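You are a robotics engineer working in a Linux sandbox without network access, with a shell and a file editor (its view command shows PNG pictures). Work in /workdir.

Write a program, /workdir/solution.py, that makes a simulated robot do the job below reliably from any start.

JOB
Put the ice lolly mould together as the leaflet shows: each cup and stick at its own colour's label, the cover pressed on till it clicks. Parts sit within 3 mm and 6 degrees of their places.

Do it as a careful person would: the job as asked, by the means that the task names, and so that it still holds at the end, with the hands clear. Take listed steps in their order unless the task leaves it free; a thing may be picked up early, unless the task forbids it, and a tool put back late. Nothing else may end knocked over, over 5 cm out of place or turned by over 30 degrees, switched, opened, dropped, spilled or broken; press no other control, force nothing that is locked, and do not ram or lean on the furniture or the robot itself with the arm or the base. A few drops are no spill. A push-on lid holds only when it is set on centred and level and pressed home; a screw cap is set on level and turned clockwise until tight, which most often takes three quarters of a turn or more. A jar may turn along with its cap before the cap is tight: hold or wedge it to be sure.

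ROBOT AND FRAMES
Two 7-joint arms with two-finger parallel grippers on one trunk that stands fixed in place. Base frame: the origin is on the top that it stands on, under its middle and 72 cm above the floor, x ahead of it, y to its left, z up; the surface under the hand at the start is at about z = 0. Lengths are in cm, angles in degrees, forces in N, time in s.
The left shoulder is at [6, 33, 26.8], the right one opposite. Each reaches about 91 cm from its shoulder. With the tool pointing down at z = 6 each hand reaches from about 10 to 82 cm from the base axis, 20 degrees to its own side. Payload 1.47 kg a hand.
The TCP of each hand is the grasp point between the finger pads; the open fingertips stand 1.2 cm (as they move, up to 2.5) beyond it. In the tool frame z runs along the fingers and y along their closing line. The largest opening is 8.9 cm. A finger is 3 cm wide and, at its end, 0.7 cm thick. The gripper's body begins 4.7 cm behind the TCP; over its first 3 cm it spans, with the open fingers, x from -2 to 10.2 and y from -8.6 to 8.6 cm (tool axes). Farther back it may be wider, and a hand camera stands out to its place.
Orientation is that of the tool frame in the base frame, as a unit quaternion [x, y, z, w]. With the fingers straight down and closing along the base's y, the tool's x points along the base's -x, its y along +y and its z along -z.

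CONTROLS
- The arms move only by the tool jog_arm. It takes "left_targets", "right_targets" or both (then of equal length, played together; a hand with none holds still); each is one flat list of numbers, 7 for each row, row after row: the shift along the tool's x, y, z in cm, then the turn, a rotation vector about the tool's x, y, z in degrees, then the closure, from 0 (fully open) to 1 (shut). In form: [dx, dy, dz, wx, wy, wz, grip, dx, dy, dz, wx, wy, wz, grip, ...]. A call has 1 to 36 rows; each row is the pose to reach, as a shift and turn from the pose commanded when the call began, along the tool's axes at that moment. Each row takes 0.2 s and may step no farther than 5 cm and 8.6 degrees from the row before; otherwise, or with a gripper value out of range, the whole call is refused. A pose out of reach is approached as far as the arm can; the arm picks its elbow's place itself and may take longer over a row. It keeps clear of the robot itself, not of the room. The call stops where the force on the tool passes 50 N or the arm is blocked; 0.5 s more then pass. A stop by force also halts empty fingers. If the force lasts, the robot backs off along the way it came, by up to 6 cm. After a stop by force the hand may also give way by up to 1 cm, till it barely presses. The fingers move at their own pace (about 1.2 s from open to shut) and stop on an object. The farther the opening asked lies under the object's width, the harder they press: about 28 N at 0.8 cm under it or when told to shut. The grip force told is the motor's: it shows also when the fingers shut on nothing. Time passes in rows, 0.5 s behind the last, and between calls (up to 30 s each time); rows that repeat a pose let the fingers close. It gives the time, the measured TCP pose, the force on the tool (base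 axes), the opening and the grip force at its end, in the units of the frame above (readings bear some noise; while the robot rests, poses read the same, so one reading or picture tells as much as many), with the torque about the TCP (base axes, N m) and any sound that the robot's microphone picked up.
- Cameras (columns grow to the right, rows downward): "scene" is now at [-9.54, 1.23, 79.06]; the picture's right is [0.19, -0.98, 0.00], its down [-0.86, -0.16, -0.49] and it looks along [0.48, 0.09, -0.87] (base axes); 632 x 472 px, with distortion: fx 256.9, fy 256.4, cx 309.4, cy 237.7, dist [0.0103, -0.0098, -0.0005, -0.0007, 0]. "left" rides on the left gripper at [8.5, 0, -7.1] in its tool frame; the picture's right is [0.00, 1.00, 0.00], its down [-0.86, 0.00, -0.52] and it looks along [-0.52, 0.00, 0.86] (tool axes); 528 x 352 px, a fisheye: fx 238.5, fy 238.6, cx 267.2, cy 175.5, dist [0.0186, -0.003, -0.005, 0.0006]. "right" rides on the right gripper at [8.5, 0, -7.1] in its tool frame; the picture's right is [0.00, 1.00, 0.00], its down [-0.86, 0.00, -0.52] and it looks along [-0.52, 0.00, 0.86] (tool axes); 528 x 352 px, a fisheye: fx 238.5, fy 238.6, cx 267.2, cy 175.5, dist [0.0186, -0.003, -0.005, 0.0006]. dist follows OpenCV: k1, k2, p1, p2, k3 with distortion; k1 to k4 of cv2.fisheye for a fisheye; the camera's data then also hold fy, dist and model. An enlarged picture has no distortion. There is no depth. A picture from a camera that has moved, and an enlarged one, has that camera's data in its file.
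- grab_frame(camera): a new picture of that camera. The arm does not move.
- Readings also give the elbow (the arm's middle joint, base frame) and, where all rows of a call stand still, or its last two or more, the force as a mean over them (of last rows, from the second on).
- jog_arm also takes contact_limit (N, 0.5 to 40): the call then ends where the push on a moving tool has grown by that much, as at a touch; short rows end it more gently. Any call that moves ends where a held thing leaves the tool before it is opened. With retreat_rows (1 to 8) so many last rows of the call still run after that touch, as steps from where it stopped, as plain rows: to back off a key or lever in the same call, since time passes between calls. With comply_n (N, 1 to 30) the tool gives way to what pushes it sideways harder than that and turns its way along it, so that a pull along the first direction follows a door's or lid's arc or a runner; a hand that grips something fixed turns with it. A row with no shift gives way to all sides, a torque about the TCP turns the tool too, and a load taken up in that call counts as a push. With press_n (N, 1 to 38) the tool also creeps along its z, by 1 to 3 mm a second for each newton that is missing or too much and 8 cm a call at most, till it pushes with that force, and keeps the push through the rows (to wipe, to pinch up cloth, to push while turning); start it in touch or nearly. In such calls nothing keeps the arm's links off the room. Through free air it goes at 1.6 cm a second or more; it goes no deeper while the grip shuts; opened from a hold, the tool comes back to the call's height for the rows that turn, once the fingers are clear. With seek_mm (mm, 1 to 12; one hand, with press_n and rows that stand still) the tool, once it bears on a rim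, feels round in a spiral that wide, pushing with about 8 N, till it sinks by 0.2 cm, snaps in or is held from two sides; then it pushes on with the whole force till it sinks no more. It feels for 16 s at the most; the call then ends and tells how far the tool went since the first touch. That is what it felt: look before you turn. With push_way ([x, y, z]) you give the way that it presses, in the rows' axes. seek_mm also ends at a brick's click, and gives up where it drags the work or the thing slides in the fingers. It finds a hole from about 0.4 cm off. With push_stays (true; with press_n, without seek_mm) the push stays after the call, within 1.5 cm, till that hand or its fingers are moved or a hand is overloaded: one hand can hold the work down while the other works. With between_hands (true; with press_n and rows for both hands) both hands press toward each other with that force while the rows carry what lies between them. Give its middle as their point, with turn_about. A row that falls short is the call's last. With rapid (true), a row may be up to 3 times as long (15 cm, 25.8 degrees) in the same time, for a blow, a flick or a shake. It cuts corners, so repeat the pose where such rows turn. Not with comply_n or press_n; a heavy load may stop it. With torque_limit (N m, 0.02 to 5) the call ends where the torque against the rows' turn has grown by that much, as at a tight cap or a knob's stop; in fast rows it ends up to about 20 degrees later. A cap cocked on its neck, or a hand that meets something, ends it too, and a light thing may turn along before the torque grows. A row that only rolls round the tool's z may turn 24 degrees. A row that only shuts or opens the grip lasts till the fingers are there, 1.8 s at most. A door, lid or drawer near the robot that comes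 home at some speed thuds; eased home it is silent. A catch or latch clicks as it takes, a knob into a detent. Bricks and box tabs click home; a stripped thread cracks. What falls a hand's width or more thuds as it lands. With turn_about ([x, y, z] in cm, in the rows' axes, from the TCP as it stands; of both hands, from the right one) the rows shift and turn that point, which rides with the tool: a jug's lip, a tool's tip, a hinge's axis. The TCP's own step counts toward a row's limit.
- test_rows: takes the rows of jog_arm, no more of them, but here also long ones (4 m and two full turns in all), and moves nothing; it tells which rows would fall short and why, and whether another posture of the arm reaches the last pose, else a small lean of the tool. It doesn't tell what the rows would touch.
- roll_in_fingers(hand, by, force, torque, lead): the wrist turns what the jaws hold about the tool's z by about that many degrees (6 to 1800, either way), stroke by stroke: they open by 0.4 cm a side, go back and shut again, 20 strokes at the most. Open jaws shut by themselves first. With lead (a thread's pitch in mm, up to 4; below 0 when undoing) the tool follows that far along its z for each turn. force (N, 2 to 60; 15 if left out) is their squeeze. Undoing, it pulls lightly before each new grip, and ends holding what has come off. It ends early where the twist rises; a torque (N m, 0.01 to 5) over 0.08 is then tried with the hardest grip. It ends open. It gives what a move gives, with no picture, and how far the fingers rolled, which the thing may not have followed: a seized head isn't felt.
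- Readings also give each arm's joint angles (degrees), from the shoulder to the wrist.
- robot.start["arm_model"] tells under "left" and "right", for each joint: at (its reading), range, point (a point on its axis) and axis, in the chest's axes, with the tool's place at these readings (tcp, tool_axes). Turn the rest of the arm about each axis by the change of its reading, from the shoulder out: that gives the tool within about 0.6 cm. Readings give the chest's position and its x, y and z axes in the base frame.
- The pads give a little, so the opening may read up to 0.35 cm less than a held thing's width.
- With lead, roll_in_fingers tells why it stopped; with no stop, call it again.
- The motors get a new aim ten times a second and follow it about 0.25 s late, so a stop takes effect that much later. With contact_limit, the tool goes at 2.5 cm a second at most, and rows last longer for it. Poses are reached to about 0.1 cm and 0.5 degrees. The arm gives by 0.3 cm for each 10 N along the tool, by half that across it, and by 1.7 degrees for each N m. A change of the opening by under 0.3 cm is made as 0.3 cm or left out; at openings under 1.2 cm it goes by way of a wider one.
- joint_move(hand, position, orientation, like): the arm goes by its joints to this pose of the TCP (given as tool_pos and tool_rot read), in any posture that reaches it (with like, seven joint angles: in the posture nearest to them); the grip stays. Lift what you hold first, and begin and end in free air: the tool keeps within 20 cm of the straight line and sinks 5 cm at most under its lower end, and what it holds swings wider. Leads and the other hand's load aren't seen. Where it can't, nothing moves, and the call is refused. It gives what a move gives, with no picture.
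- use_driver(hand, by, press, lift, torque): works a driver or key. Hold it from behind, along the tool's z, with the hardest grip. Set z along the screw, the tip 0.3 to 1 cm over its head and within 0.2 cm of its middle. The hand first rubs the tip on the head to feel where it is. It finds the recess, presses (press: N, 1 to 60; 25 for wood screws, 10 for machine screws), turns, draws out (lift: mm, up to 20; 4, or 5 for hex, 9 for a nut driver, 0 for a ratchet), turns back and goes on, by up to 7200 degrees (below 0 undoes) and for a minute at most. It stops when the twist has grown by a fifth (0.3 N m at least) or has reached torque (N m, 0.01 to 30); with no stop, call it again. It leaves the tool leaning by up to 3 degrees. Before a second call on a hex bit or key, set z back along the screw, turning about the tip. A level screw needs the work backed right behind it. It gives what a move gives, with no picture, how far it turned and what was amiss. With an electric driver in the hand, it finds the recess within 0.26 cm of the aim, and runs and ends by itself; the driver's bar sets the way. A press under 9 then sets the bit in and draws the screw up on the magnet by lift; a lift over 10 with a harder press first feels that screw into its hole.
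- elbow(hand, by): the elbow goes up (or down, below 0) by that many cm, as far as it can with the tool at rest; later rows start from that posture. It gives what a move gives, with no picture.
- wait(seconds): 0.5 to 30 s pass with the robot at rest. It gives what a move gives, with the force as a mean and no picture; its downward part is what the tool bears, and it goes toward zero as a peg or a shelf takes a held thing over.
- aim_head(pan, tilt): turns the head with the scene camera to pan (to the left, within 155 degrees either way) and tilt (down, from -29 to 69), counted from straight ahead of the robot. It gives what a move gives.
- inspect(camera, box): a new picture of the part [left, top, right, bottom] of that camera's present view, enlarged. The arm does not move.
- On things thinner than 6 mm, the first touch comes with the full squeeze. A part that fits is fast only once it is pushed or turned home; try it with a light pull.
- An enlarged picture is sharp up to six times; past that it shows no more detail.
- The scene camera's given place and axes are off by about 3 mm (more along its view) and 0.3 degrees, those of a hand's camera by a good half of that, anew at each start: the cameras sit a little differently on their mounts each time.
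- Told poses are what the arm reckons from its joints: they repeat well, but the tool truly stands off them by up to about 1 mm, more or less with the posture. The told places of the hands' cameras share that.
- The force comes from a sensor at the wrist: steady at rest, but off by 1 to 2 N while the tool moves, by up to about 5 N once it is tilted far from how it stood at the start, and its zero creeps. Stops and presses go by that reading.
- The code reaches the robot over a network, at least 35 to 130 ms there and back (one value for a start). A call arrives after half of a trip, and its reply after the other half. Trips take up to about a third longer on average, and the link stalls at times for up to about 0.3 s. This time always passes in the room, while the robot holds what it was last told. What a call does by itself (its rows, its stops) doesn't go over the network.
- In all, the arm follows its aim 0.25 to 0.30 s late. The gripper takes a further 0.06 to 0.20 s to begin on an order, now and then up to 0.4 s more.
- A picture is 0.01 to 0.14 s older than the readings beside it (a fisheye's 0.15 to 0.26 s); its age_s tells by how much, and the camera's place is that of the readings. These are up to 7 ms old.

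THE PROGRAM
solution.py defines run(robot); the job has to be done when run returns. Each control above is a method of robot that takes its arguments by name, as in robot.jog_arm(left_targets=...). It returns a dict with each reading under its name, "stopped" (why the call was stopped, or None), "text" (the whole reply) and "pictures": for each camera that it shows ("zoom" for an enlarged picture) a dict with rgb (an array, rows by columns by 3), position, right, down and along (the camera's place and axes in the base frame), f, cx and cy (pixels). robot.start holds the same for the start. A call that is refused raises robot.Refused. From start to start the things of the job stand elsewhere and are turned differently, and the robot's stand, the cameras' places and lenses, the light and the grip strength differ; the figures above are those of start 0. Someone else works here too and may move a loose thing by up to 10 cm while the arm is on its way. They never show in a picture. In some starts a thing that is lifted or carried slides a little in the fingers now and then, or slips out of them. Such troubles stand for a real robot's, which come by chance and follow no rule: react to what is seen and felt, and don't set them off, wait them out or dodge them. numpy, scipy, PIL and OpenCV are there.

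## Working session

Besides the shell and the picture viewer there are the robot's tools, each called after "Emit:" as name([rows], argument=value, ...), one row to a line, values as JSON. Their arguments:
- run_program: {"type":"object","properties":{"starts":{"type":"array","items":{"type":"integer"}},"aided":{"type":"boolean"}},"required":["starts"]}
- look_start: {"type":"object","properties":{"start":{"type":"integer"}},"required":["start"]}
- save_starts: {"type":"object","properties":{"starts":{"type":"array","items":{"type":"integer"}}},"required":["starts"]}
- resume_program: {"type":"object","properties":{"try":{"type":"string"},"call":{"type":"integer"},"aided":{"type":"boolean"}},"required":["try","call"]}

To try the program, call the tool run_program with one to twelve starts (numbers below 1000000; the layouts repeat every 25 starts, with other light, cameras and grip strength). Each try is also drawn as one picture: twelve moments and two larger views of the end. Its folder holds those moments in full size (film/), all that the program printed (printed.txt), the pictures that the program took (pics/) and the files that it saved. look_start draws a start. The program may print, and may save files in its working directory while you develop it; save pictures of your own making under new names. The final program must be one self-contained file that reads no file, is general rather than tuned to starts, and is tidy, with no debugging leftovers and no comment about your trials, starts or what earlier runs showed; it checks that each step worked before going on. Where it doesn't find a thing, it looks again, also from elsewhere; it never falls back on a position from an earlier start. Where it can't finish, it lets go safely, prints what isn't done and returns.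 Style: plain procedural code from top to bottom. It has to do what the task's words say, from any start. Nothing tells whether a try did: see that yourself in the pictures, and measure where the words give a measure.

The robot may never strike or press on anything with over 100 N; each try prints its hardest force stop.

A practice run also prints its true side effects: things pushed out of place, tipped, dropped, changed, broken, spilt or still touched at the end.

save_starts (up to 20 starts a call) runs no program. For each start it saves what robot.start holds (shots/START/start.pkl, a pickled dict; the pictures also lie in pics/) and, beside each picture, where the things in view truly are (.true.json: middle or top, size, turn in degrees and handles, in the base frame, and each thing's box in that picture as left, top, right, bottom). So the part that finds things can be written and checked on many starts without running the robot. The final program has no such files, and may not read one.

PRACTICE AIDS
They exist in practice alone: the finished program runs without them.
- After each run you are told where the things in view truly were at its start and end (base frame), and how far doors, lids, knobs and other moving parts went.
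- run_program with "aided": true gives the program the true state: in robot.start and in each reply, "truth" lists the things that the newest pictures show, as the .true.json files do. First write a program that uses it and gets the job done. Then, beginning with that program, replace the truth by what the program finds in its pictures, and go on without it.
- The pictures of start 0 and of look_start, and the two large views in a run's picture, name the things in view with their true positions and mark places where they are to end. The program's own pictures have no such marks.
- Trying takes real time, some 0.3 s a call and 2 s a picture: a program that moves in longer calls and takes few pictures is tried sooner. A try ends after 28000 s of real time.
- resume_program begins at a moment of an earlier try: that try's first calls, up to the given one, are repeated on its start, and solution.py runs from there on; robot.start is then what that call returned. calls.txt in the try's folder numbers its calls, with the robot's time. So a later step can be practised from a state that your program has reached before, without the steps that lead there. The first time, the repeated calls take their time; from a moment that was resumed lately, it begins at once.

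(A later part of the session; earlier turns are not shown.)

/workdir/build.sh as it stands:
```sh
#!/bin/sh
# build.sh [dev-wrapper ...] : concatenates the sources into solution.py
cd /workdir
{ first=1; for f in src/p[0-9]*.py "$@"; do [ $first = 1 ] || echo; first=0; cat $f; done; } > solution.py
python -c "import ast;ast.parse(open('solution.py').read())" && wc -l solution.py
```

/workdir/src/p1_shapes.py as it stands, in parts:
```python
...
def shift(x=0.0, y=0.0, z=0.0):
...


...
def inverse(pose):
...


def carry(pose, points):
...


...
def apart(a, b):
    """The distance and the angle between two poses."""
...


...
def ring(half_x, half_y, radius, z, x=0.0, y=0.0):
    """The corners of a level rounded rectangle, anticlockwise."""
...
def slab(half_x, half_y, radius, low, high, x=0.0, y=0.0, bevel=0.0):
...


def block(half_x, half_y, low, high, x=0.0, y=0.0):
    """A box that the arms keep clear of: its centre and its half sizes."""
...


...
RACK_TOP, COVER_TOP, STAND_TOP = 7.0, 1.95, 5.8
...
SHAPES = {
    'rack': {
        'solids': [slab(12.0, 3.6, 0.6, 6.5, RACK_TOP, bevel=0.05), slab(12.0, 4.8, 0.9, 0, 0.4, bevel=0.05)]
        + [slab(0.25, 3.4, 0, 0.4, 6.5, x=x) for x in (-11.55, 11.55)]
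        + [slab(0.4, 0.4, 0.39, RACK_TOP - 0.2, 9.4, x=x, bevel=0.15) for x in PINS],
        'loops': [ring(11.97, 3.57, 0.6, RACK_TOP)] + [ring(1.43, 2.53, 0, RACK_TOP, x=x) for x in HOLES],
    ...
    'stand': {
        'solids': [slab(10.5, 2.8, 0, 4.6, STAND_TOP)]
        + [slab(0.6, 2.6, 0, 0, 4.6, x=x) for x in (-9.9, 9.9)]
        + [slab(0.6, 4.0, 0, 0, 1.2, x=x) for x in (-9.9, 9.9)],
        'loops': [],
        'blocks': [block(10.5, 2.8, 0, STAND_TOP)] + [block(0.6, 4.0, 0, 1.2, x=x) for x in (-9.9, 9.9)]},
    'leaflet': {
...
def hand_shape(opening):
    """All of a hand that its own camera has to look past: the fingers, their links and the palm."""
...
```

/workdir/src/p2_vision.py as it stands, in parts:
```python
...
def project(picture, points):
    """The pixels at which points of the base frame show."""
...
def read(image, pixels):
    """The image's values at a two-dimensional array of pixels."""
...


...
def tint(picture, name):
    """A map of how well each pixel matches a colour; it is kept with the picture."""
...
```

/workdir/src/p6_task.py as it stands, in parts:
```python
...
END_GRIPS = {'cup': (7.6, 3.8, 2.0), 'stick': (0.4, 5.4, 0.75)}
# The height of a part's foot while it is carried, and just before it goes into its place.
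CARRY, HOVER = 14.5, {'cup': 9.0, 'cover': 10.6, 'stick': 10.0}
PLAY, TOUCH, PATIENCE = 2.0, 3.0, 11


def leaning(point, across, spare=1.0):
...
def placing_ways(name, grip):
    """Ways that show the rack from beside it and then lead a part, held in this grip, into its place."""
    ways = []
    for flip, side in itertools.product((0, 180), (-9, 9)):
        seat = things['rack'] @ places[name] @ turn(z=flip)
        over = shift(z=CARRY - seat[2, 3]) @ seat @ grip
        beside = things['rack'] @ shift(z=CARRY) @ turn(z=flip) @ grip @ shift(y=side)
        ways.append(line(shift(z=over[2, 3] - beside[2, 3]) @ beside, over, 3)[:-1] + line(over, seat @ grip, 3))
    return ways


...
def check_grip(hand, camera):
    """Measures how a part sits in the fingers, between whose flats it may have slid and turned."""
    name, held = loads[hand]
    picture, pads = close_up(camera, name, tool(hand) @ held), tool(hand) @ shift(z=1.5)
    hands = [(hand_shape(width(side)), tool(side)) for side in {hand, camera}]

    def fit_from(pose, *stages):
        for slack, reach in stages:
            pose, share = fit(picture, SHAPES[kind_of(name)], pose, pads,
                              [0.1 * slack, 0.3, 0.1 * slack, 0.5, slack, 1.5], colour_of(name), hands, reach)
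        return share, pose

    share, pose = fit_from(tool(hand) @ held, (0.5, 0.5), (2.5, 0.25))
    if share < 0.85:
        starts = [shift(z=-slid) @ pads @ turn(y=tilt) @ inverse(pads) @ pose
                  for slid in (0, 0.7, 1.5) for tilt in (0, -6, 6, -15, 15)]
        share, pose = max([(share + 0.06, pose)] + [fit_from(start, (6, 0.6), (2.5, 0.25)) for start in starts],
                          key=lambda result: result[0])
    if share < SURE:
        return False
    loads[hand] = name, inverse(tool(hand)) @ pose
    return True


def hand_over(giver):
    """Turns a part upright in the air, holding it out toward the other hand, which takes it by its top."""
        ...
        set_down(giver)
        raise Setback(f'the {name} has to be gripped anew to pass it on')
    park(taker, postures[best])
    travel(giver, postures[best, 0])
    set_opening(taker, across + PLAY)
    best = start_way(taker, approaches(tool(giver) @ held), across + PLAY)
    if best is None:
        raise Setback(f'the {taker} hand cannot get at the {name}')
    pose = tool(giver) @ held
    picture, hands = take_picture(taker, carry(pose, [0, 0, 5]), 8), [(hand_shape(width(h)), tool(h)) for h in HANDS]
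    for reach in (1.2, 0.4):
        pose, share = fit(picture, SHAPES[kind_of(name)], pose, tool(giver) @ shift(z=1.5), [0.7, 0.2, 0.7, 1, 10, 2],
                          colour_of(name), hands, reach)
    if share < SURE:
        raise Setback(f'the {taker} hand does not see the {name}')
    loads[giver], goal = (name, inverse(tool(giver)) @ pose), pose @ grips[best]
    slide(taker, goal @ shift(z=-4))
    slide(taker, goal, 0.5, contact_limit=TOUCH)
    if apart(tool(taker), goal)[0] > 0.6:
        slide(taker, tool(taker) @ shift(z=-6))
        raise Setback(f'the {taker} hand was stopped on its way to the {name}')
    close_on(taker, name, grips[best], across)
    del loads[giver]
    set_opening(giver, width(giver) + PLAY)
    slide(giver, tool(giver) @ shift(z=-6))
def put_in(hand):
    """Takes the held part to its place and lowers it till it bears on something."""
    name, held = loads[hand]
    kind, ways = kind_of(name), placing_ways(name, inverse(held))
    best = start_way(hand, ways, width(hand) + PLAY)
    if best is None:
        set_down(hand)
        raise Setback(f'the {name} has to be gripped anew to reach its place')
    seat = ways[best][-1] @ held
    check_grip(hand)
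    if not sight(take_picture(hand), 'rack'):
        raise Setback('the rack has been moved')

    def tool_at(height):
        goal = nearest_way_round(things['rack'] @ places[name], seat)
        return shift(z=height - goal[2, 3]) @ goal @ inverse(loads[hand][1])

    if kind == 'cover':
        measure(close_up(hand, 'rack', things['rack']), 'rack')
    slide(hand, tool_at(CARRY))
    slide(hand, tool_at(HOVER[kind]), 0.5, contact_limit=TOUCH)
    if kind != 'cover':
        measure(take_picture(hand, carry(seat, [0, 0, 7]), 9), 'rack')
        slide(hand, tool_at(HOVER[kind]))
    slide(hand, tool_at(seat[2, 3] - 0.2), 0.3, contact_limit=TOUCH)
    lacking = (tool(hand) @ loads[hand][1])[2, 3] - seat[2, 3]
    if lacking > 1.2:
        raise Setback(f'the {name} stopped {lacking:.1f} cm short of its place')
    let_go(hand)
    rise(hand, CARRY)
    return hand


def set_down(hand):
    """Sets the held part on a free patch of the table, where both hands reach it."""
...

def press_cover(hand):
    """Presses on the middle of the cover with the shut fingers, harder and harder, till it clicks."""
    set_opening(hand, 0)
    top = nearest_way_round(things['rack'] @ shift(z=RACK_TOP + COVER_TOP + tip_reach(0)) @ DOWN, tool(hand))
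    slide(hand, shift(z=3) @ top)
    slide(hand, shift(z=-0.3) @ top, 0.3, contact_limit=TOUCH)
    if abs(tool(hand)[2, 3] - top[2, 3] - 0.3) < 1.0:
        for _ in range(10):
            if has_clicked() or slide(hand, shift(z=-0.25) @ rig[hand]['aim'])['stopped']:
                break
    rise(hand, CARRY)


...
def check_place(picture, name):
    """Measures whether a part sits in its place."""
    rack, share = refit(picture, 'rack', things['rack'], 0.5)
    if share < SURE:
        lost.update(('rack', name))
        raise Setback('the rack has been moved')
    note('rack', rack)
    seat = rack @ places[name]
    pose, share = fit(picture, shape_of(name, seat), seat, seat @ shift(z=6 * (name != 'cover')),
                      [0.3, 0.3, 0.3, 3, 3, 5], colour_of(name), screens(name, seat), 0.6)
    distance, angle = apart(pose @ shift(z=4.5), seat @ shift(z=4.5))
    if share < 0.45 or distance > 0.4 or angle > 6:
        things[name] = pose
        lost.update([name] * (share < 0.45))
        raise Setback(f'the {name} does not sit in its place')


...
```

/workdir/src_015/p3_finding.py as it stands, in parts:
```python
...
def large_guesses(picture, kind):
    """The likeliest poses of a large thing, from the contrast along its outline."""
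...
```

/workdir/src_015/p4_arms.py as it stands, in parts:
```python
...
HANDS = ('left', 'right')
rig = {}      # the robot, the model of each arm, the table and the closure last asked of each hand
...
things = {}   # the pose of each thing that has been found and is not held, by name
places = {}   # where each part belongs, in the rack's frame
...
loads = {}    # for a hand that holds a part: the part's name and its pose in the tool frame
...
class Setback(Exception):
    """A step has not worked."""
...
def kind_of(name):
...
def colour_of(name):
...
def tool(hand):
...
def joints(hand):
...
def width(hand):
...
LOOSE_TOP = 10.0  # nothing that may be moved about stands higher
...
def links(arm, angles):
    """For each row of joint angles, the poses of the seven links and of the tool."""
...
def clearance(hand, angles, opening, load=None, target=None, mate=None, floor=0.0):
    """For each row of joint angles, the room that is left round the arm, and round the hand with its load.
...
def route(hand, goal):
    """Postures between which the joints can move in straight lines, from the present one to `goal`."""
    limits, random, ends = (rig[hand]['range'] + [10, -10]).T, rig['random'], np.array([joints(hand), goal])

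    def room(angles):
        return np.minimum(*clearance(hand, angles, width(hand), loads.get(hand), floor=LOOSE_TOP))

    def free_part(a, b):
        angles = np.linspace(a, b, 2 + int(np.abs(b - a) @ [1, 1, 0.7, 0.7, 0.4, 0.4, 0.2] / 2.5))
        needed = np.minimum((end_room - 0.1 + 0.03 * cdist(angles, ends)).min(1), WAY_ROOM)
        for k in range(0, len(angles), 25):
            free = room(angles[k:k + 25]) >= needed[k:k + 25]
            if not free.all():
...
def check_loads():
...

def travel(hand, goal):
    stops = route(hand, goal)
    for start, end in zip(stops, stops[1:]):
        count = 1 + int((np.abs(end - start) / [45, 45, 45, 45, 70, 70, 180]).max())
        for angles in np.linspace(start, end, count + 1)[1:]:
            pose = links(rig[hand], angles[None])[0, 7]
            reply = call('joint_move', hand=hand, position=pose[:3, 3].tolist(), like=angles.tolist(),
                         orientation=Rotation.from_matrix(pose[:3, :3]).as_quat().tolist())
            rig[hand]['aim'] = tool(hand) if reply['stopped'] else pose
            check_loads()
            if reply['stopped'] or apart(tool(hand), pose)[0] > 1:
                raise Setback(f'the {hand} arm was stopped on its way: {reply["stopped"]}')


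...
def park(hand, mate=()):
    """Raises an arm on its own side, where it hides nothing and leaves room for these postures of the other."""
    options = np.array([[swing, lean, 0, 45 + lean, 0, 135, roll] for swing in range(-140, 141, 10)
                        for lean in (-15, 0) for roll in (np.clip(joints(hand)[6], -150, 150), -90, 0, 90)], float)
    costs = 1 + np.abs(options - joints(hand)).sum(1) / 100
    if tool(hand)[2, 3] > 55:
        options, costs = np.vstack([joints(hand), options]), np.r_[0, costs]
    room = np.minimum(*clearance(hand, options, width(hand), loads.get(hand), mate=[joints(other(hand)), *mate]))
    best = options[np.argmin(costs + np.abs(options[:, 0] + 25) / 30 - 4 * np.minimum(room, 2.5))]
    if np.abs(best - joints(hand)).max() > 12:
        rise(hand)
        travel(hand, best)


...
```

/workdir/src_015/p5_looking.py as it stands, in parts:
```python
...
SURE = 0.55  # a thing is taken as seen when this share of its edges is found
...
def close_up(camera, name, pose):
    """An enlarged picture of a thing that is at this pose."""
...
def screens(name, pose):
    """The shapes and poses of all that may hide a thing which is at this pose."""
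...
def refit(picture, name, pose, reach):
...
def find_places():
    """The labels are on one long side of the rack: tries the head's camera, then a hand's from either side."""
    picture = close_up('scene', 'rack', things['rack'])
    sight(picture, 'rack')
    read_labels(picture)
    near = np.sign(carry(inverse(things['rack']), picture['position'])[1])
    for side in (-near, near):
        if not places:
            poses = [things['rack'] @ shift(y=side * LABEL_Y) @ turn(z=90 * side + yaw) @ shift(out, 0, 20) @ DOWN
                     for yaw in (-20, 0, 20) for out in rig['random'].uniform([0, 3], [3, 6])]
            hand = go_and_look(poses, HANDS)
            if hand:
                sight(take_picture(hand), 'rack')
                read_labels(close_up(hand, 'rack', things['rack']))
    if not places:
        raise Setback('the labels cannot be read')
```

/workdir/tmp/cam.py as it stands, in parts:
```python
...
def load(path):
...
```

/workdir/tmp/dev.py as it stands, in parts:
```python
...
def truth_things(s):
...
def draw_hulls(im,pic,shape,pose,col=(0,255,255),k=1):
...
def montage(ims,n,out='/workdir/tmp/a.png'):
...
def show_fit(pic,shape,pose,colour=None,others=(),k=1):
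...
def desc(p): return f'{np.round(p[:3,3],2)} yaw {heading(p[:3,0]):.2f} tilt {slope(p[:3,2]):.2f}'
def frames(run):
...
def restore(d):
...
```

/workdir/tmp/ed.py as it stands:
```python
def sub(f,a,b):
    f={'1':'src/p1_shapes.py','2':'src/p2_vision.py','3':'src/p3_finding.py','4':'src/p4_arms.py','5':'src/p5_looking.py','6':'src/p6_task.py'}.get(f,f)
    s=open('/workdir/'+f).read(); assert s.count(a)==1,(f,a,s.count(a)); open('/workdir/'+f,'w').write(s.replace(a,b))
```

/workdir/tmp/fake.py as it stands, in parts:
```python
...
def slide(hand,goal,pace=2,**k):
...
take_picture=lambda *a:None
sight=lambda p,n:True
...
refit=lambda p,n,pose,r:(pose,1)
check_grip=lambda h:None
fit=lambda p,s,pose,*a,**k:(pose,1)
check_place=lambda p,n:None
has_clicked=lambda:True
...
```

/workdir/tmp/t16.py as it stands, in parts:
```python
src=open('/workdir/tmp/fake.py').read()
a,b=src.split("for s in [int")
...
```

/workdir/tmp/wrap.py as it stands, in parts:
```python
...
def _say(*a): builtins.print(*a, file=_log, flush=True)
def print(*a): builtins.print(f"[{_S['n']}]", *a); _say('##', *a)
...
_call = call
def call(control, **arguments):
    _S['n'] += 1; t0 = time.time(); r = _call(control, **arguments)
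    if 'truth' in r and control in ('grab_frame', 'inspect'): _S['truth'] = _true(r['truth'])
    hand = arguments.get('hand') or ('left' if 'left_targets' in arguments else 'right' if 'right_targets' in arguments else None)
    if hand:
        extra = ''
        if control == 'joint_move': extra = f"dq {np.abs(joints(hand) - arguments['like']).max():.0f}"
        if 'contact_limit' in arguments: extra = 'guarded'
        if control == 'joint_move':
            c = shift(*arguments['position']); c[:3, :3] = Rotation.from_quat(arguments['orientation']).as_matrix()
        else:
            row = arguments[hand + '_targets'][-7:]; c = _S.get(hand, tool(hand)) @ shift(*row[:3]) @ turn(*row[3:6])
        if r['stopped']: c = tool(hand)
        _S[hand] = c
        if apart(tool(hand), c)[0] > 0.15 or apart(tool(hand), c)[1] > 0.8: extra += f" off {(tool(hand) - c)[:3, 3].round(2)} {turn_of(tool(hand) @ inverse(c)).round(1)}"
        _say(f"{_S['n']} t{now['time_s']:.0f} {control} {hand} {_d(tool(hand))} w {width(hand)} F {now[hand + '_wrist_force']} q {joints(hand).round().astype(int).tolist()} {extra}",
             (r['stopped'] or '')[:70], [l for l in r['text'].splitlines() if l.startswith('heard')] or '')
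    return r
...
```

```bash
cd /workdir && cat > tmp/e1.py <<'EOF'
exec(open('/workdir/tmp/ed.py').read())
sub('6', """    pose = tool(giver) @ held
    picture, hands = take_picture(taker, carry(pose, [0, 0, 5]), 8), [(hand_shape(width(h)), tool(h)) for h in HANDS]
    for reach in (1.2, 0.4):
        pose, share = fit(picture, SHAPES[kind_of(name)], pose, tool(giver) @ shift(z=1.5), [0.7, 0.2, 0.7, 1, 10, 2],
                          colour_of(name), hands, reach)
    if share < SURE:
        raise Setback(f'the {taker} hand does not see the {name}')
    loads[giver], goal = (name, inverse(tool(giver)) @ pose), pose @ grips[best]
""", """    if not check_grip(giver, taker):
        raise Setback(f'the {taker} hand does not see the {name}')
    goal = tool(giver) @ loads[giver][1] @ grips[best]
""")
sub('6', """    check_grip(hand)
    if not sight(""", """    seen = check_grip(hand, hand)
    if not sight(""")
sub('6', """    loads[hand] = name, inverse(tool(hand)) @ pose
    return True
""", """    loads[hand] = name, inverse(tool(hand)) @ pose
    if apart(loads[hand][1], held)[1] > 9:
        raise Setback(f'the {name} has turned in the fingers')
    return True
""")
sub('6', """    if lacking > 1.2:
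        raise Setback""", """    if lacking > 1.2:
        if not seen:
            set_down(hand)
        raise Setback""")
sub('6', """    for flip, side in itertools.product((0, 180), (-9, 9)):
""", """    for flip, side in itertools.product((0, 180), (-1, 1)):
""")
sub('6', "@ grip @ shift(y=side)", "@ grip @ shift(y=side * BESIDE[kind_of(name)])")
sub('6', """# The height of a part's foot while it is carried, and just before it goes into its place.
CARRY, HOVER = 14.5, {'cup': 9.0, 'cover': 10.6, 'stick': 10.0}
""", """# The height of a part's foot while it is carried, and just before it goes into its place.
CARRY, HOVER = 14.5, {'cup': 9.0, 'cover': 10.6, 'stick': 10.0}
# How far beside the rack a held part leaves the view of it free.
BESIDE = {'cup': 9.0, 'cover': 14.0, 'stick': 9.0}
""")
sub('6', "    slide(hand, tool_at(seat[2, 3] - 0.2), 0.3, contact_limit=TOUCH)\n", "    slide(hand, tool_at(seat[2, 3] - 0.2), 0.3, contact_limit=2 * TOUCH if kind == 'cover' else TOUCH)\n")
sub('6', "distance > 0.4 or angle > 6:", "distance > 0.55 or angle > 6:")
sub('6', """        press_cover(hand)
        if not has_clicked():
            raise Setback('the cover has not clicked')
    check_place(take_picture(hand, carry(things['rack'] @ places[name], [0, 0, 5]), 13), name)
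""", """        press_cover(hand)
    check_place(take_picture(hand, carry(things['rack'] @ places[name], [0, 0, 5]), 13), name)
    if name == 'cover' and not has_clicked():
        raise Setback('the cover has not clicked')
""")
sub('5', """    picture = close_up('scene', 'rack', things['rack'])
    sight(picture, 'rack')
""", """    picture = close_up('scene', 'rack', things['rack'])
""")
sub('4', """    def room(angles):
        return np.minimum(*clearance(hand, angles, width(hand), loads.get(hand), floor=LOOSE_TOP))
""", """    ceiling = 45 + 8 * rig['setbacks'] if hand in loads else np.inf

    def room(angles):
        return np.min([*clearance(hand, angles, width(hand), loads.get(hand), floor=LOOSE_TOP),
                       ceiling - links(rig[hand], angles)[:, 7, 2, 3]], 0)
""")
sub('4', """np.array([joints(hand), goal])

    ceiling""", """np.array([joints(hand), goal])
    ceiling""")
sub('4', '''    """Postures between which the joints can move in straight lines, from the present one to `goal`."""''',
 '''    """Postures between which the joints can move in straight lines from the present one to `goal`; a load stays low."""''')
sub('4', """def travel(hand, goal):
    stops = route(hand, goal)
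    for start, end in zip(stops, stops[1:]):
        count = 1 + int((np.abs(end - start) / [45, 45, 45, 45, 70, 70, 180]).max())
        for angles in np.linspace(start, end, count + 1)[1:]:
            pose = links(rig[hand], angles[None])[0, 7]
            reply = call('joint_move', hand=hand, position=pose[:3, 3].tolist(), like=angles.tolist(),
                         orientation=Rotation.from_matrix(pose[:3, :3]).as_quat().tolist())
            rig[hand]['aim'] = tool(hand) if reply['stopped'] else pose
            check_loads()
            if reply['stopped'] or apart(tool(hand), pose)[0] > 1:
                raise Setback(f'the {hand} arm was stopped on its way: {reply["stopped"]}')
""", '''def swing(hand, angles, halvings=2):
    """Moves the joints straight to a posture; in two halves, if the whole is refused."""
    pose = links(rig[hand], angles[None])[0, 7]
    try:
        reply = call('joint_move', hand=hand, position=pose[:3, 3].tolist(), like=angles.tolist(),
                     orientation=Rotation.from_matrix(pose[:3, :3]).as_quat().tolist())
    except Blocked:
        if not halvings:
            raise
        for part_way in ((joints(hand) + angles) / 2, angles):
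            swing(hand, part_way, halvings - 1)
        return
    rig[hand]['aim'] = tool(hand) if reply['stopped'] else pose
    check_loads()
    if reply['stopped'] or apart(tool(hand), pose)[0] > 1:
        raise Setback(f'the {hand} arm was stopped on its way: {reply["stopped"]}')


def travel(hand, goal):
    stops = route(hand, goal)
    for start, end in zip(stops, stops[1:]):
        count = 1 + int((np.abs(end - start) / [45, 45, 45, 45, 70, 70, 180]).max())
        for angles in np.linspace(start, end, count + 1)[1:]:
            swing(hand, angles)
''')
sub('4', """[[swing, lean, 0, 45 + lean, 0, 135, roll] for swing in range(-140, 141, 10)""", """[[pan, lean, 0, 45 + lean, 0, 135, roll] for pan in range(-140, 141, 10)""")
sub('tmp/fake.py', "check_grip=lambda h:None", "check_grip=lambda h,c:True")
sub('tmp/wrap.py', "    _S['n'] += 1; t0 = time.time(); r = _call(control, **arguments)\n", """    _S['n'] += 1; t0 = time.time()
    try: r = _call(control, **arguments)
    except Blocked as e:
        h = arguments.get('hand'); _say(_S['n'], 'REFUSED', control, h, h and joints(h).round().astype(int).tolist(), '->', np.round(arguments.get('like', [])).astype(int).tolist(), np.round(arguments.get('position', []), 1), str(e)[20:80]); raise
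""")
EOF
python tmp/e1.py && export OMP_NUM_THREADS=1 && (python tmp/fake.py 0 1 4 15 > tmp/f1.txt 2>&1 &) ; python tmp/smoke.py 012_start1 015_start2 015_start9; sleep 60; cat tmp/f1.txt
```

```text
012_start1 rra:0.89/0.4 ycu:0.99/0.4 pcu:0.95/0.3 gcu:1.00/0.4 ocu:1.00/0.3 cco:0.92/0.3 yst:1.00/0.3 pst:0.92/0.4 gst:1.00/0.4 ost:0.94/0.3 wood stand:False/False
015_start2 rra:0.95/0.5 ycu:1.00/0.9 pcu:1.00/0.5 gcu:0.99/0.6 ocu:0.99/0.4 cco:0.90/0.3 yst:1.00/0.6 pst:1.00/0.5 gst:1.00/0.5 ost:1.00/0.6 wood stand:True/False
015_start9 rra:0.95/0.4 ycu:1.00/0.4 pcu:1.00/0.3 gcu:1.00/0.3 ocu:0.94/0.3 cco:0.88/0.4 yst:1.00/0.5 purple stick:False/True gst:1.00/0.4 ost:0.98/0.6 wood stand:True/False
   long route left 5
0 yC:l0 pC:l0 gC:l0 oC:l0 cover:l0 yS:l0 pS:l20 gS:l0/1.3 gS:r20[[ 0.8 -0.6 -0.1]] oS:r0 125 22
1 yC:l0 pC:l0 gC:l0 oC:l0 cover:l0 yS:l0 pS:r0/1.3 pS:l18[[-0.8  0.6 -0.1]] gS:l0 oS:l0 122 19
4 yC:l0 pC:l0 gC:l0 oC:l20 cover:l0 yS:l0 pS:l0 gS:l0 oS:l0 112 17
   long route right 6
15 yC:l0 pC:l0 gC:l0 oC:l0 cover:r0 yS:r0 pS:l0 gS:l0 oS:l0 127 19
```

```bash
cd /workdir && cat > tmp/t1.py <<'EOF'
exec(open('/workdir/tmp/dev.py').read())
F=frames('012_start1'); p=restore(F[0]); T=truth_things(1)
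print({k:desc(v) for k,v in T.items() if 'stand' in k or 'stick' in k})
ims=[]
for d in F[:3]:
    p=d['picture']
    print([(round(s,2),desc(g)) for s,g in large_guesses(p,'stand')[:3]])
    pose,share=refit(p,'wood stand',T['wood stand'],1.0); print(share,desc(pose))
    ims.append(show_fit(p,SHAPES['stand'],pose)); ims.append(np.dstack([tint(p,'wood')*255]*3).astype(np.uint8))
montage(ims,2)
EOF
python tmp/t1.py
```

```text
{'orange stick': '[ 37.5 -18.1   0.6] yaw -83.00 tilt 0.00', 'green stick': '[36.2 -8.1  0.6] yaw -83.00 tilt 0.00', 'purple stick': '[ 53.19 -30.14   2.71] yaw -127.00 tilt 104.00', 'yellow stick': '[ 36.8 -13.1   0.6] yaw -83.00 tilt 0.00', 'wood stand': '[ 37.2 -15.6   0. ] yaw -83.00 tilt 0.00'}
[(np.float32(0.85), '[ 37. -16.   0.] yaw -81.00 tilt 0.00'), (np.float32(0.61), '[ 36. -13.   0.] yaw -84.00 tilt 0.00'), (np.float32(0.54), '[ 37. -20.   0.] yaw -84.00 tilt 0.00')]
0.4959349593495935 [ 3.685e+01 -1.637e+01 -1.000e-02] yaw -83.16 tilt 0.00
[(np.float32(0.83), '[ 37. -16.   0.] yaw -81.00 tilt 0.00'), (np.float32(0.61), '[ 36. -13.   0.] yaw -84.00 tilt 0.00'), (np.float32(0.54), '[ 37. -20.   0.] yaw -84.00 tilt 0.00')]
0.49166666666666664 [ 3.688e+01 -1.631e+01 -1.000e-02] yaw -83.16 tilt 0.00
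[(np.float32(0.55), '[37. 47.  0.] yaw -111.00 tilt 0.00'), (np.float32(0.43), '[39. 35.  0.] yaw -60.00 tilt 0.00'), (np.float32(0.39), '[29. 38.  0.] yaw -147.00 tilt 0.00')]
0.0 [ 37.2 -15.6   0. ] yaw -83.00 tilt 0.00
```

View /workdir/tmp/a.png

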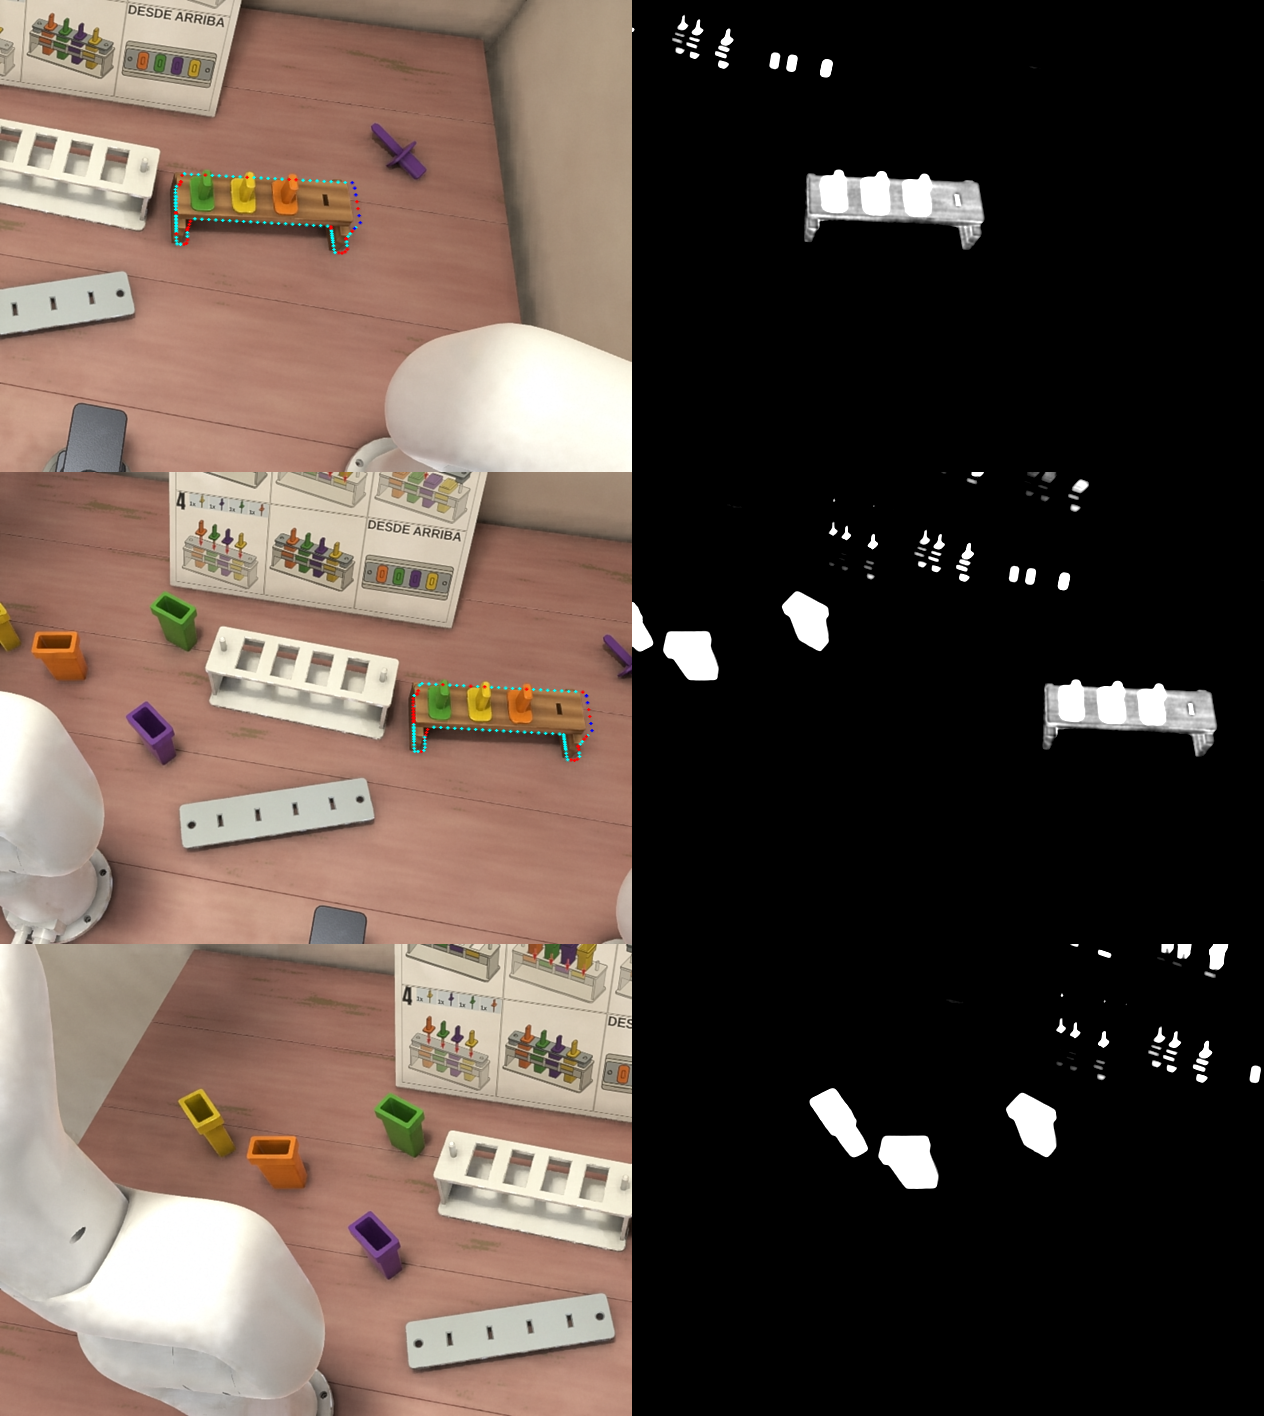

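```bash
cd /workdir && cat > tmp/t1.py <<'EOF'
exec(open('/workdir/tmp/dev.py').read())
sz=set()
for s in range(25):
    for t in json.load(open(f'/workdir/shots/{s}/pics/000_scene.true.json'))['things']:
        if 'stand' in t['name']: sz.add((t['name'],tuple(t['size']),tuple(t['foot_top_z'])))
print(sz)
ims=[]
for run in ['015_start2','015_start3','015_start6','015_start8','015_start10','015_start12']:
    F=frames(run); best=None
    for d in F:
        if d['camera']!='scene' and 'wood stand' in d['things'] and d['picture'].get('model')=='fisheye':
            p=restore(d); c=project(p,carry(things['wood stand'],[0,0,3]))
            dd=np.linalg.norm(c-[267,175])
            side=abs(carry(inverse(things['wood stand']),p['position'])[1])
            if side>8 and (best is None or dd<best[0]): best=(dd,d)
    if best:
        p=restore(best[1]); pose,share=refit(p,'wood stand',things['wood stand'],1.0); print(run,share)
        im=cv2.resize(p['rgb'],None,fx=3,fy=3,interpolation=cv2.INTER_CUBIC); draw_hulls(im,p,SHAPES['stand'],pose,k=3)
        c=(project(p,carry(pose,[0,0,3]))*3).astype(int); ims.append(cv2.getRectSubPix(im,(700,560),tuple(map(float,c))))
montage(ims[:4],2)
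EOF
python tmp/t1.py
```

```text
{('wooden drying stand', (21.0, 8.0, 5.8), (0.0, 5.8))}
015_start2 0.5168539325842697
015_start3 0.4891304347826087
015_start6 0.4044943820224719
015_start8 0.5483870967741935
015_start10 0.45555555555555555
015_start12 0.0
```

View /workdir/tmp/a.png

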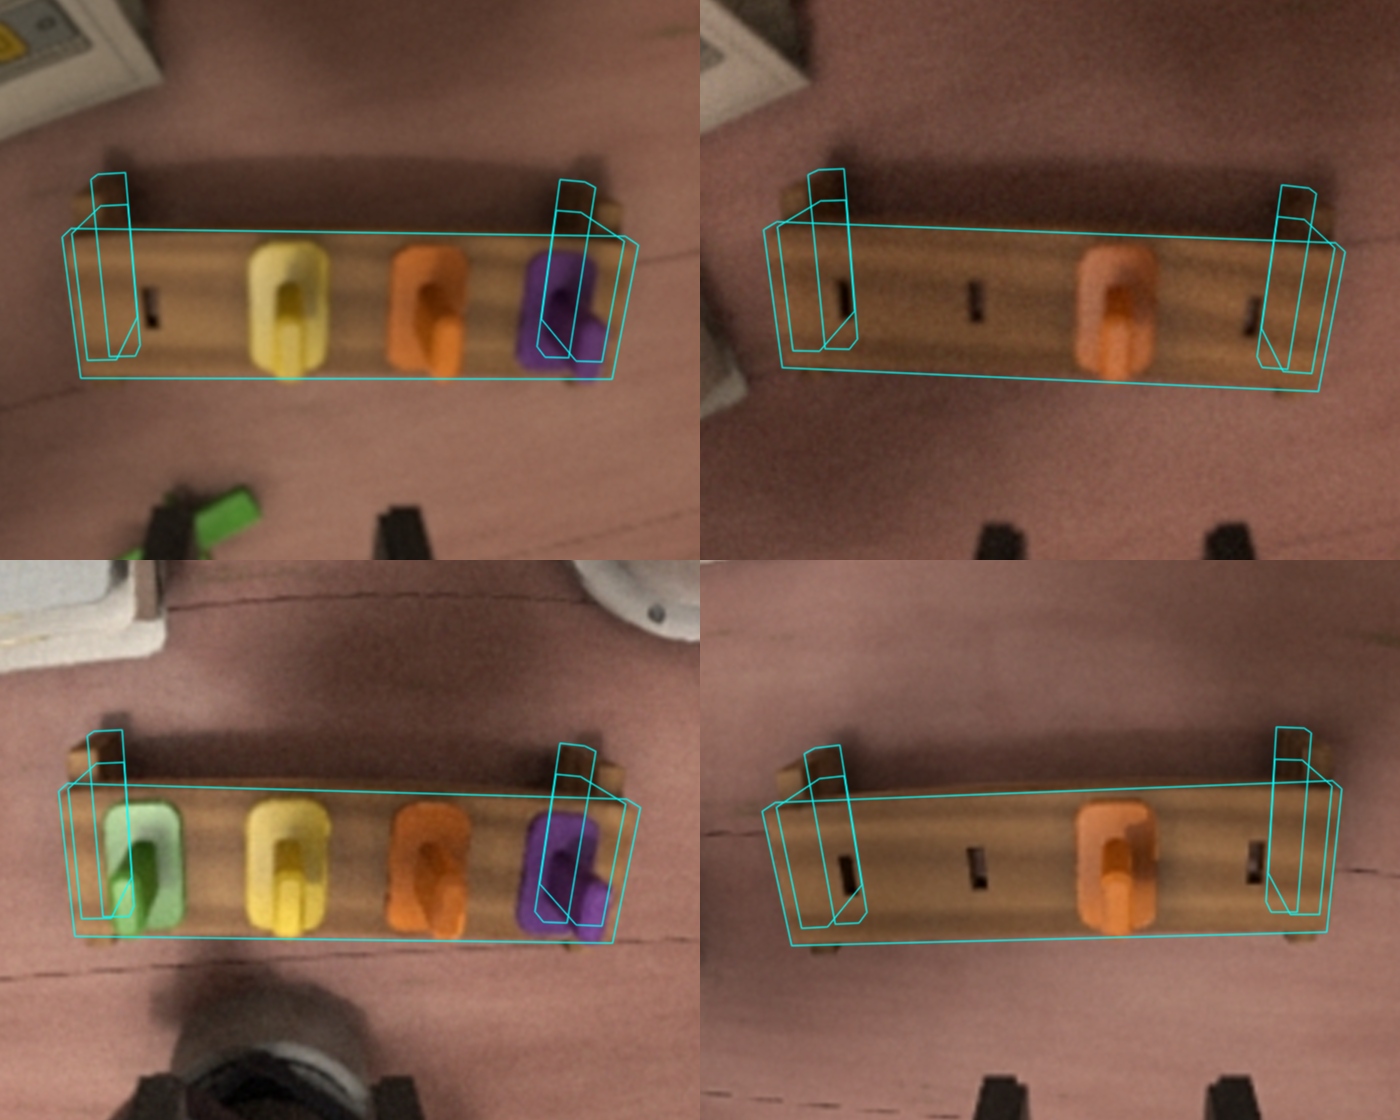

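```bash
cd /workdir && cat > tmp/t1.py <<'EOF'
exec(open('/workdir/tmp/dev.py').read())
D=[]
for run in ['012_start1','015_start2','015_start3','015_start6','015_start8','015_start10','015_start12','015_start14']:
    F=frames(run); T=truth_things(int(run.split('start')[1]))
    D.append((F[0],{k:v for k,v in T.items()})); best=None
    for d in F:
        if d['camera']!='scene' and 'wood stand' in d['things'] and d['picture'].get('model')=='fisheye':
            p=restore(d); c=project(p,carry(things['wood stand'],[0,0,3])); dd=np.linalg.norm(c-[267,175])
            if dd<120 and (best is None or dd<best[0]): best=(dd,d)
    if best: D.append((best[1],None))
def model(v):
    L,W,lo,x,t,h,w=v
    return {'solids':[slab(L,W,0,lo,STAND_TOP)]+[slab(t,w,0,0,h,x=s*x) for s in (-1,1)],'loops':[ring(.22,.75,0,STAND_TOP,x=x) for x in (-7.5,-2.5,2.5,7.5)][:0]}
def score(v,show=False):
    SHAPES['stand']=model(v); out=[]
    for d,T in D:
        p=restore(d)
        if T: things.update({k:x for k,x in T.items() if k!='stand'})
        if 'wood stand' not in things: continue
        out.append(refit(p,'wood stand',things['wood stand'],1.0)[1])
    if show: print(np.round(out,2))
    return np.mean(out)
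v=np.array([10.0,2.8,4.8,10,.5,4.8,4.0]); b=score(v,True)
for st in (.3,.15):
  for i in range(7):
    for s in (-1,1):
        while True:
            u=v.copy(); u[i]+=s*st*(.5 if i==4 else 1); c=score(u)
            if c>b+.002: v,b=u,c
            else: break
  print(v,b,flush=True)
score(v,True)
EOF
OMP_NUM_THREADS=1 python tmp/t1.py
```

```text
[0.56 0.73 0.43 0.69 0.37 0.67 0.   0.55 0.45 0.81 0.39 0.67 0.   0.76
 0.48]
[ 9.7  2.8  4.8 10.   0.5  4.5  4. ] 0.5324809718261917
[ 9.55  2.8   4.8  10.    0.5   4.5   4.  ] 0.5578977184175355
[0.59 0.76 0.44 0.76 0.4  0.72 0.   0.76 0.49 0.79 0.47 0.73 0.31 0.62
 0.53]
```

```bash
cd /workdir && cat > tmp/t2.py <<'EOF'
exec(open('/workdir/tmp/t1.py').read().split('v=np.array')[0])
SHAPES['stand']=model([9.6,2.8,4.8,10,.5,4.6,4.0]); ims=[]
for d,T in [D[k] for k in (0,1,2,3,4,6)]:
    p=restore(d)
    if T: things.update({k:x for k,x in T.items() if k!='stand'})
    pose,share=refit(p,'wood stand',things['wood stand'],1.0); print(share)
    k=3; im=show_fit(p,SHAPES['stand'],pose,None,screens('wood stand',pose),k)
    c=(project(p,carry(pose,[0,0,3]))*k).astype(int); ims.append(cv2.getRectSubPix(im,(760,460),tuple(map(float,c))))
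montage(ims,2)
EOF
python tmp/t2.py
```

```text
0.5824175824175825
0.7578947368421053
0.45348837209302323
0.7586206896551724
0.4329896907216495
0.0
```

View /workdir/tmp/a.png

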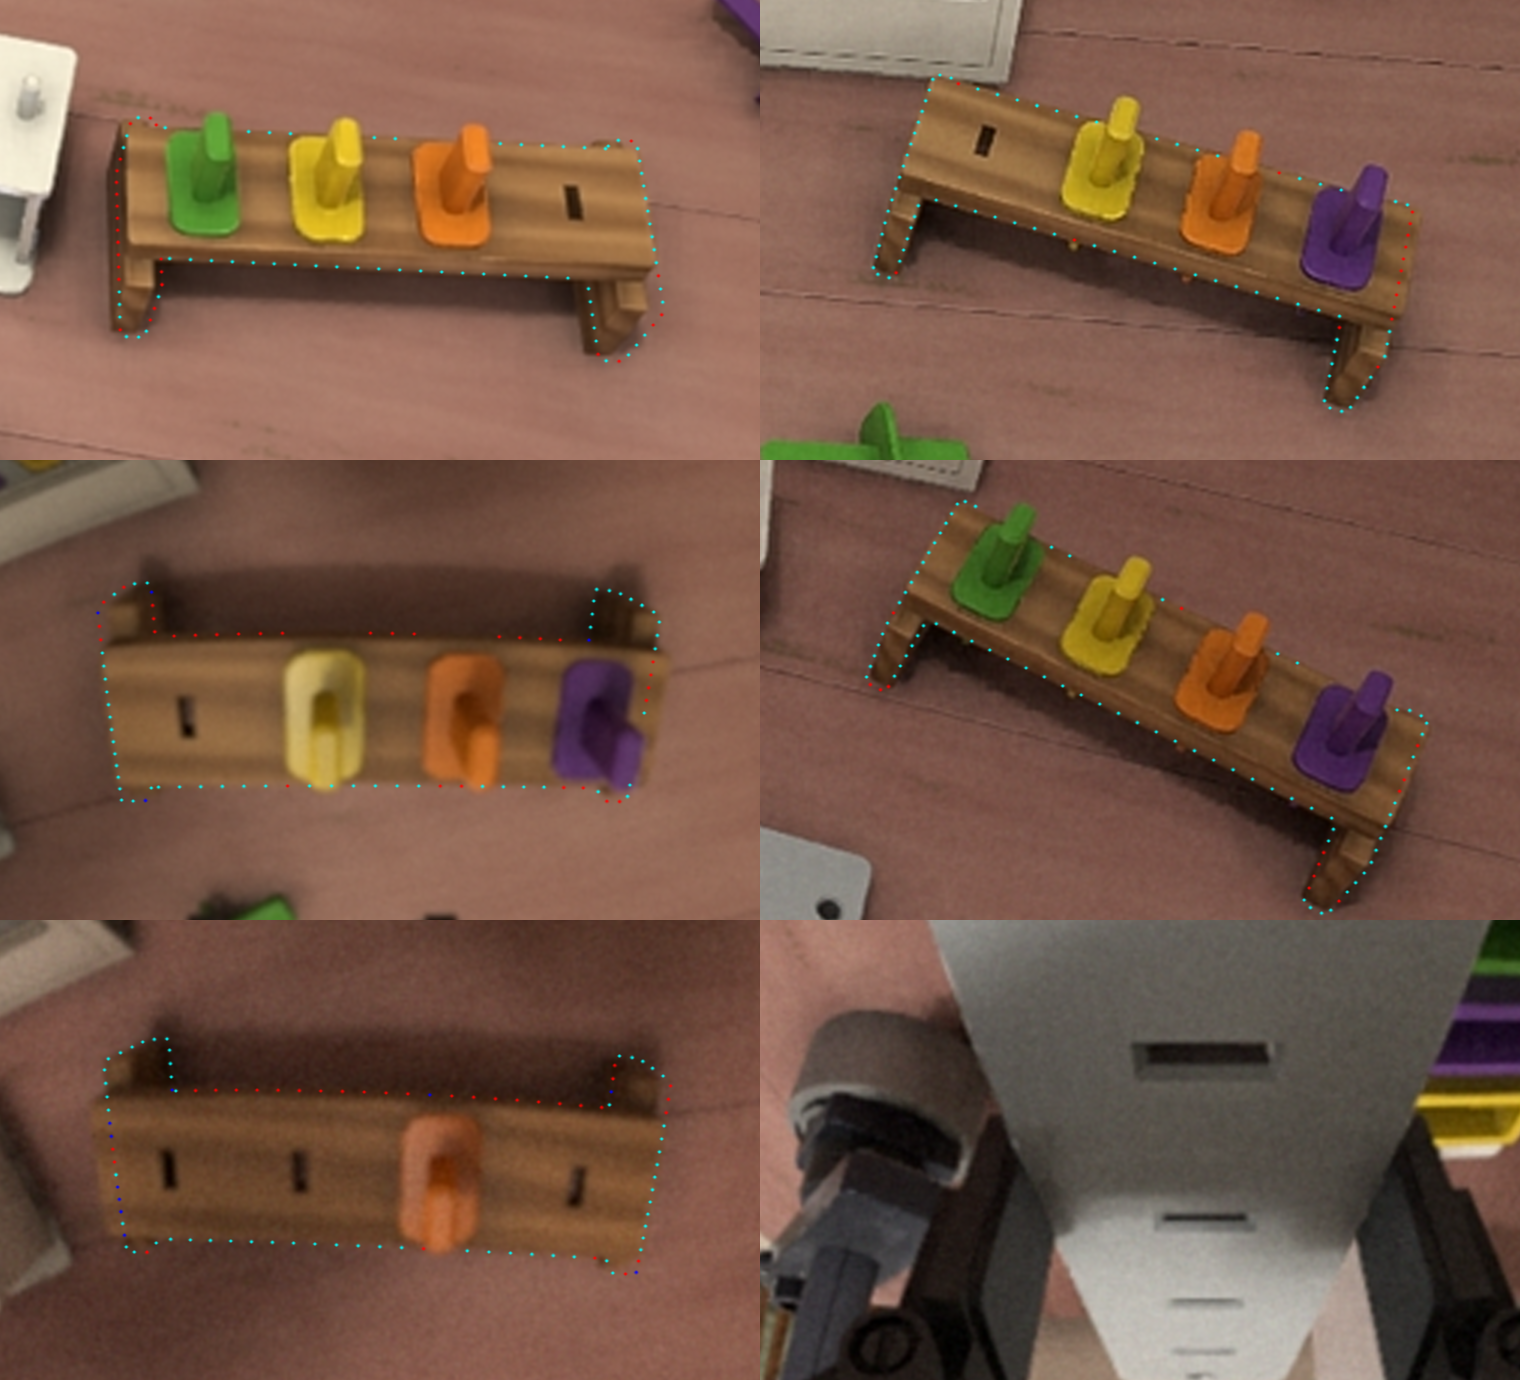

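```bash
cd /workdir && cat > tmp/t2.py <<'EOF'
exec(open('/workdir/tmp/t1.py').read().split('v=np.array')[0])
D=[x for x in D if x[1] or not x[0]['loads']]
def model(v):
    L,W,lo,x,t,h,w,w2=v
    return {'solids':[slab(L,W,0,lo,STAND_TOP)]+[slab(t,w,0,0,h,x=s*x) for s in (-1,1)]+[slab(t,w2,0,0,lo,x=s*x) for s in (-1,1)],'loops':[ring(.22,.75,0,STAND_TOP,x=x) for x in (-7.5,-2.5,2.5,7.5)]}
v=np.array([10.2,2.7,4.8,9.7,.6,3.8,4.0,2.7]); b=score(v,True)
for st in (.3,.15,.1):
  for i in range(8):
    for s in (-1,1):
        while True:
            u=v.copy(); u[i]+=s*st*(.5 if i==4 else 1); c=score(u)
            if c>b+.002: v,b=u,c
            else: break
  print(v,b,flush=True)
score(v,True)
EOF
OMP_NUM_THREADS=1 python tmp/t2.py
```

```text
[0.48 0.58 0.48 0.51 0.6  0.63 0.5  0.57 0.55 0.58 0.48 0.8  0.46]
[10.2  2.7  4.2 10.   0.6  3.8  4.   2.7] 0.6924564932806958
[10.35  2.7   4.35 10.    0.6   3.8   4.    2.7 ] 0.7431208733116625
[10.45  2.7   4.35 10.    0.6   4.    4.    2.7 ] 0.7662523265076987
[0.75 0.84 0.64 0.83 0.68 0.79 0.8  0.77 0.85 0.7  0.87 0.83 0.62]
```

```bash
cd /workdir && cat > tmp/e1.py <<'EOF'
exec(open('/workdir/tmp/ed.py').read())
sub('1', """        'solids': [slab(10.5, 2.8, 0, 4.6, STAND_TOP)]
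        + [slab(0.6, 2.6, 0, 0, 4.6, x=x) for x in (-9.9, 9.9)]
        + [slab(0.6, 4.0, 0, 0, 1.2, x=x) for x in (-9.9, 9.9)],
        'loops': [],
        'blocks': [block(10.5, 2.8, 0, STAND_TOP)] + [block(0.6, 4.0, 0, 1.2, x=x) for x in (-9.9, 9.9)]},""",
"""        'solids': [slab(10.45, 2.7, 0, 4.3, STAND_TOP)] + [slab(0.6, 4.0, 0, 0, 4.1, x=x) for x in (-9.95, 9.95)],
        'loops': [ring(0.22, 0.75, 0, STAND_TOP, x=x) for x in (-7.5, -2.5, 2.5, 7.5)],
        'blocks': [block(10.5, 2.8, 0, STAND_TOP)] + [block(0.6, 4.0, 0, 4.1, x=x) for x in (-9.95, 9.95)]},""")
EOF
python tmp/e1.py; export OMP_NUM_THREADS=1; python tmp/smoke.py 012_start1 015_start2 015_start6 015_start10 | grep -o "wood.*\|wst.*"; ./build.sh tmp/wrap.py
```

```text
wood stand:True/False
wood stand:True/False
wood stand:True/False
wood stand:True/False
1509 solution.py
```

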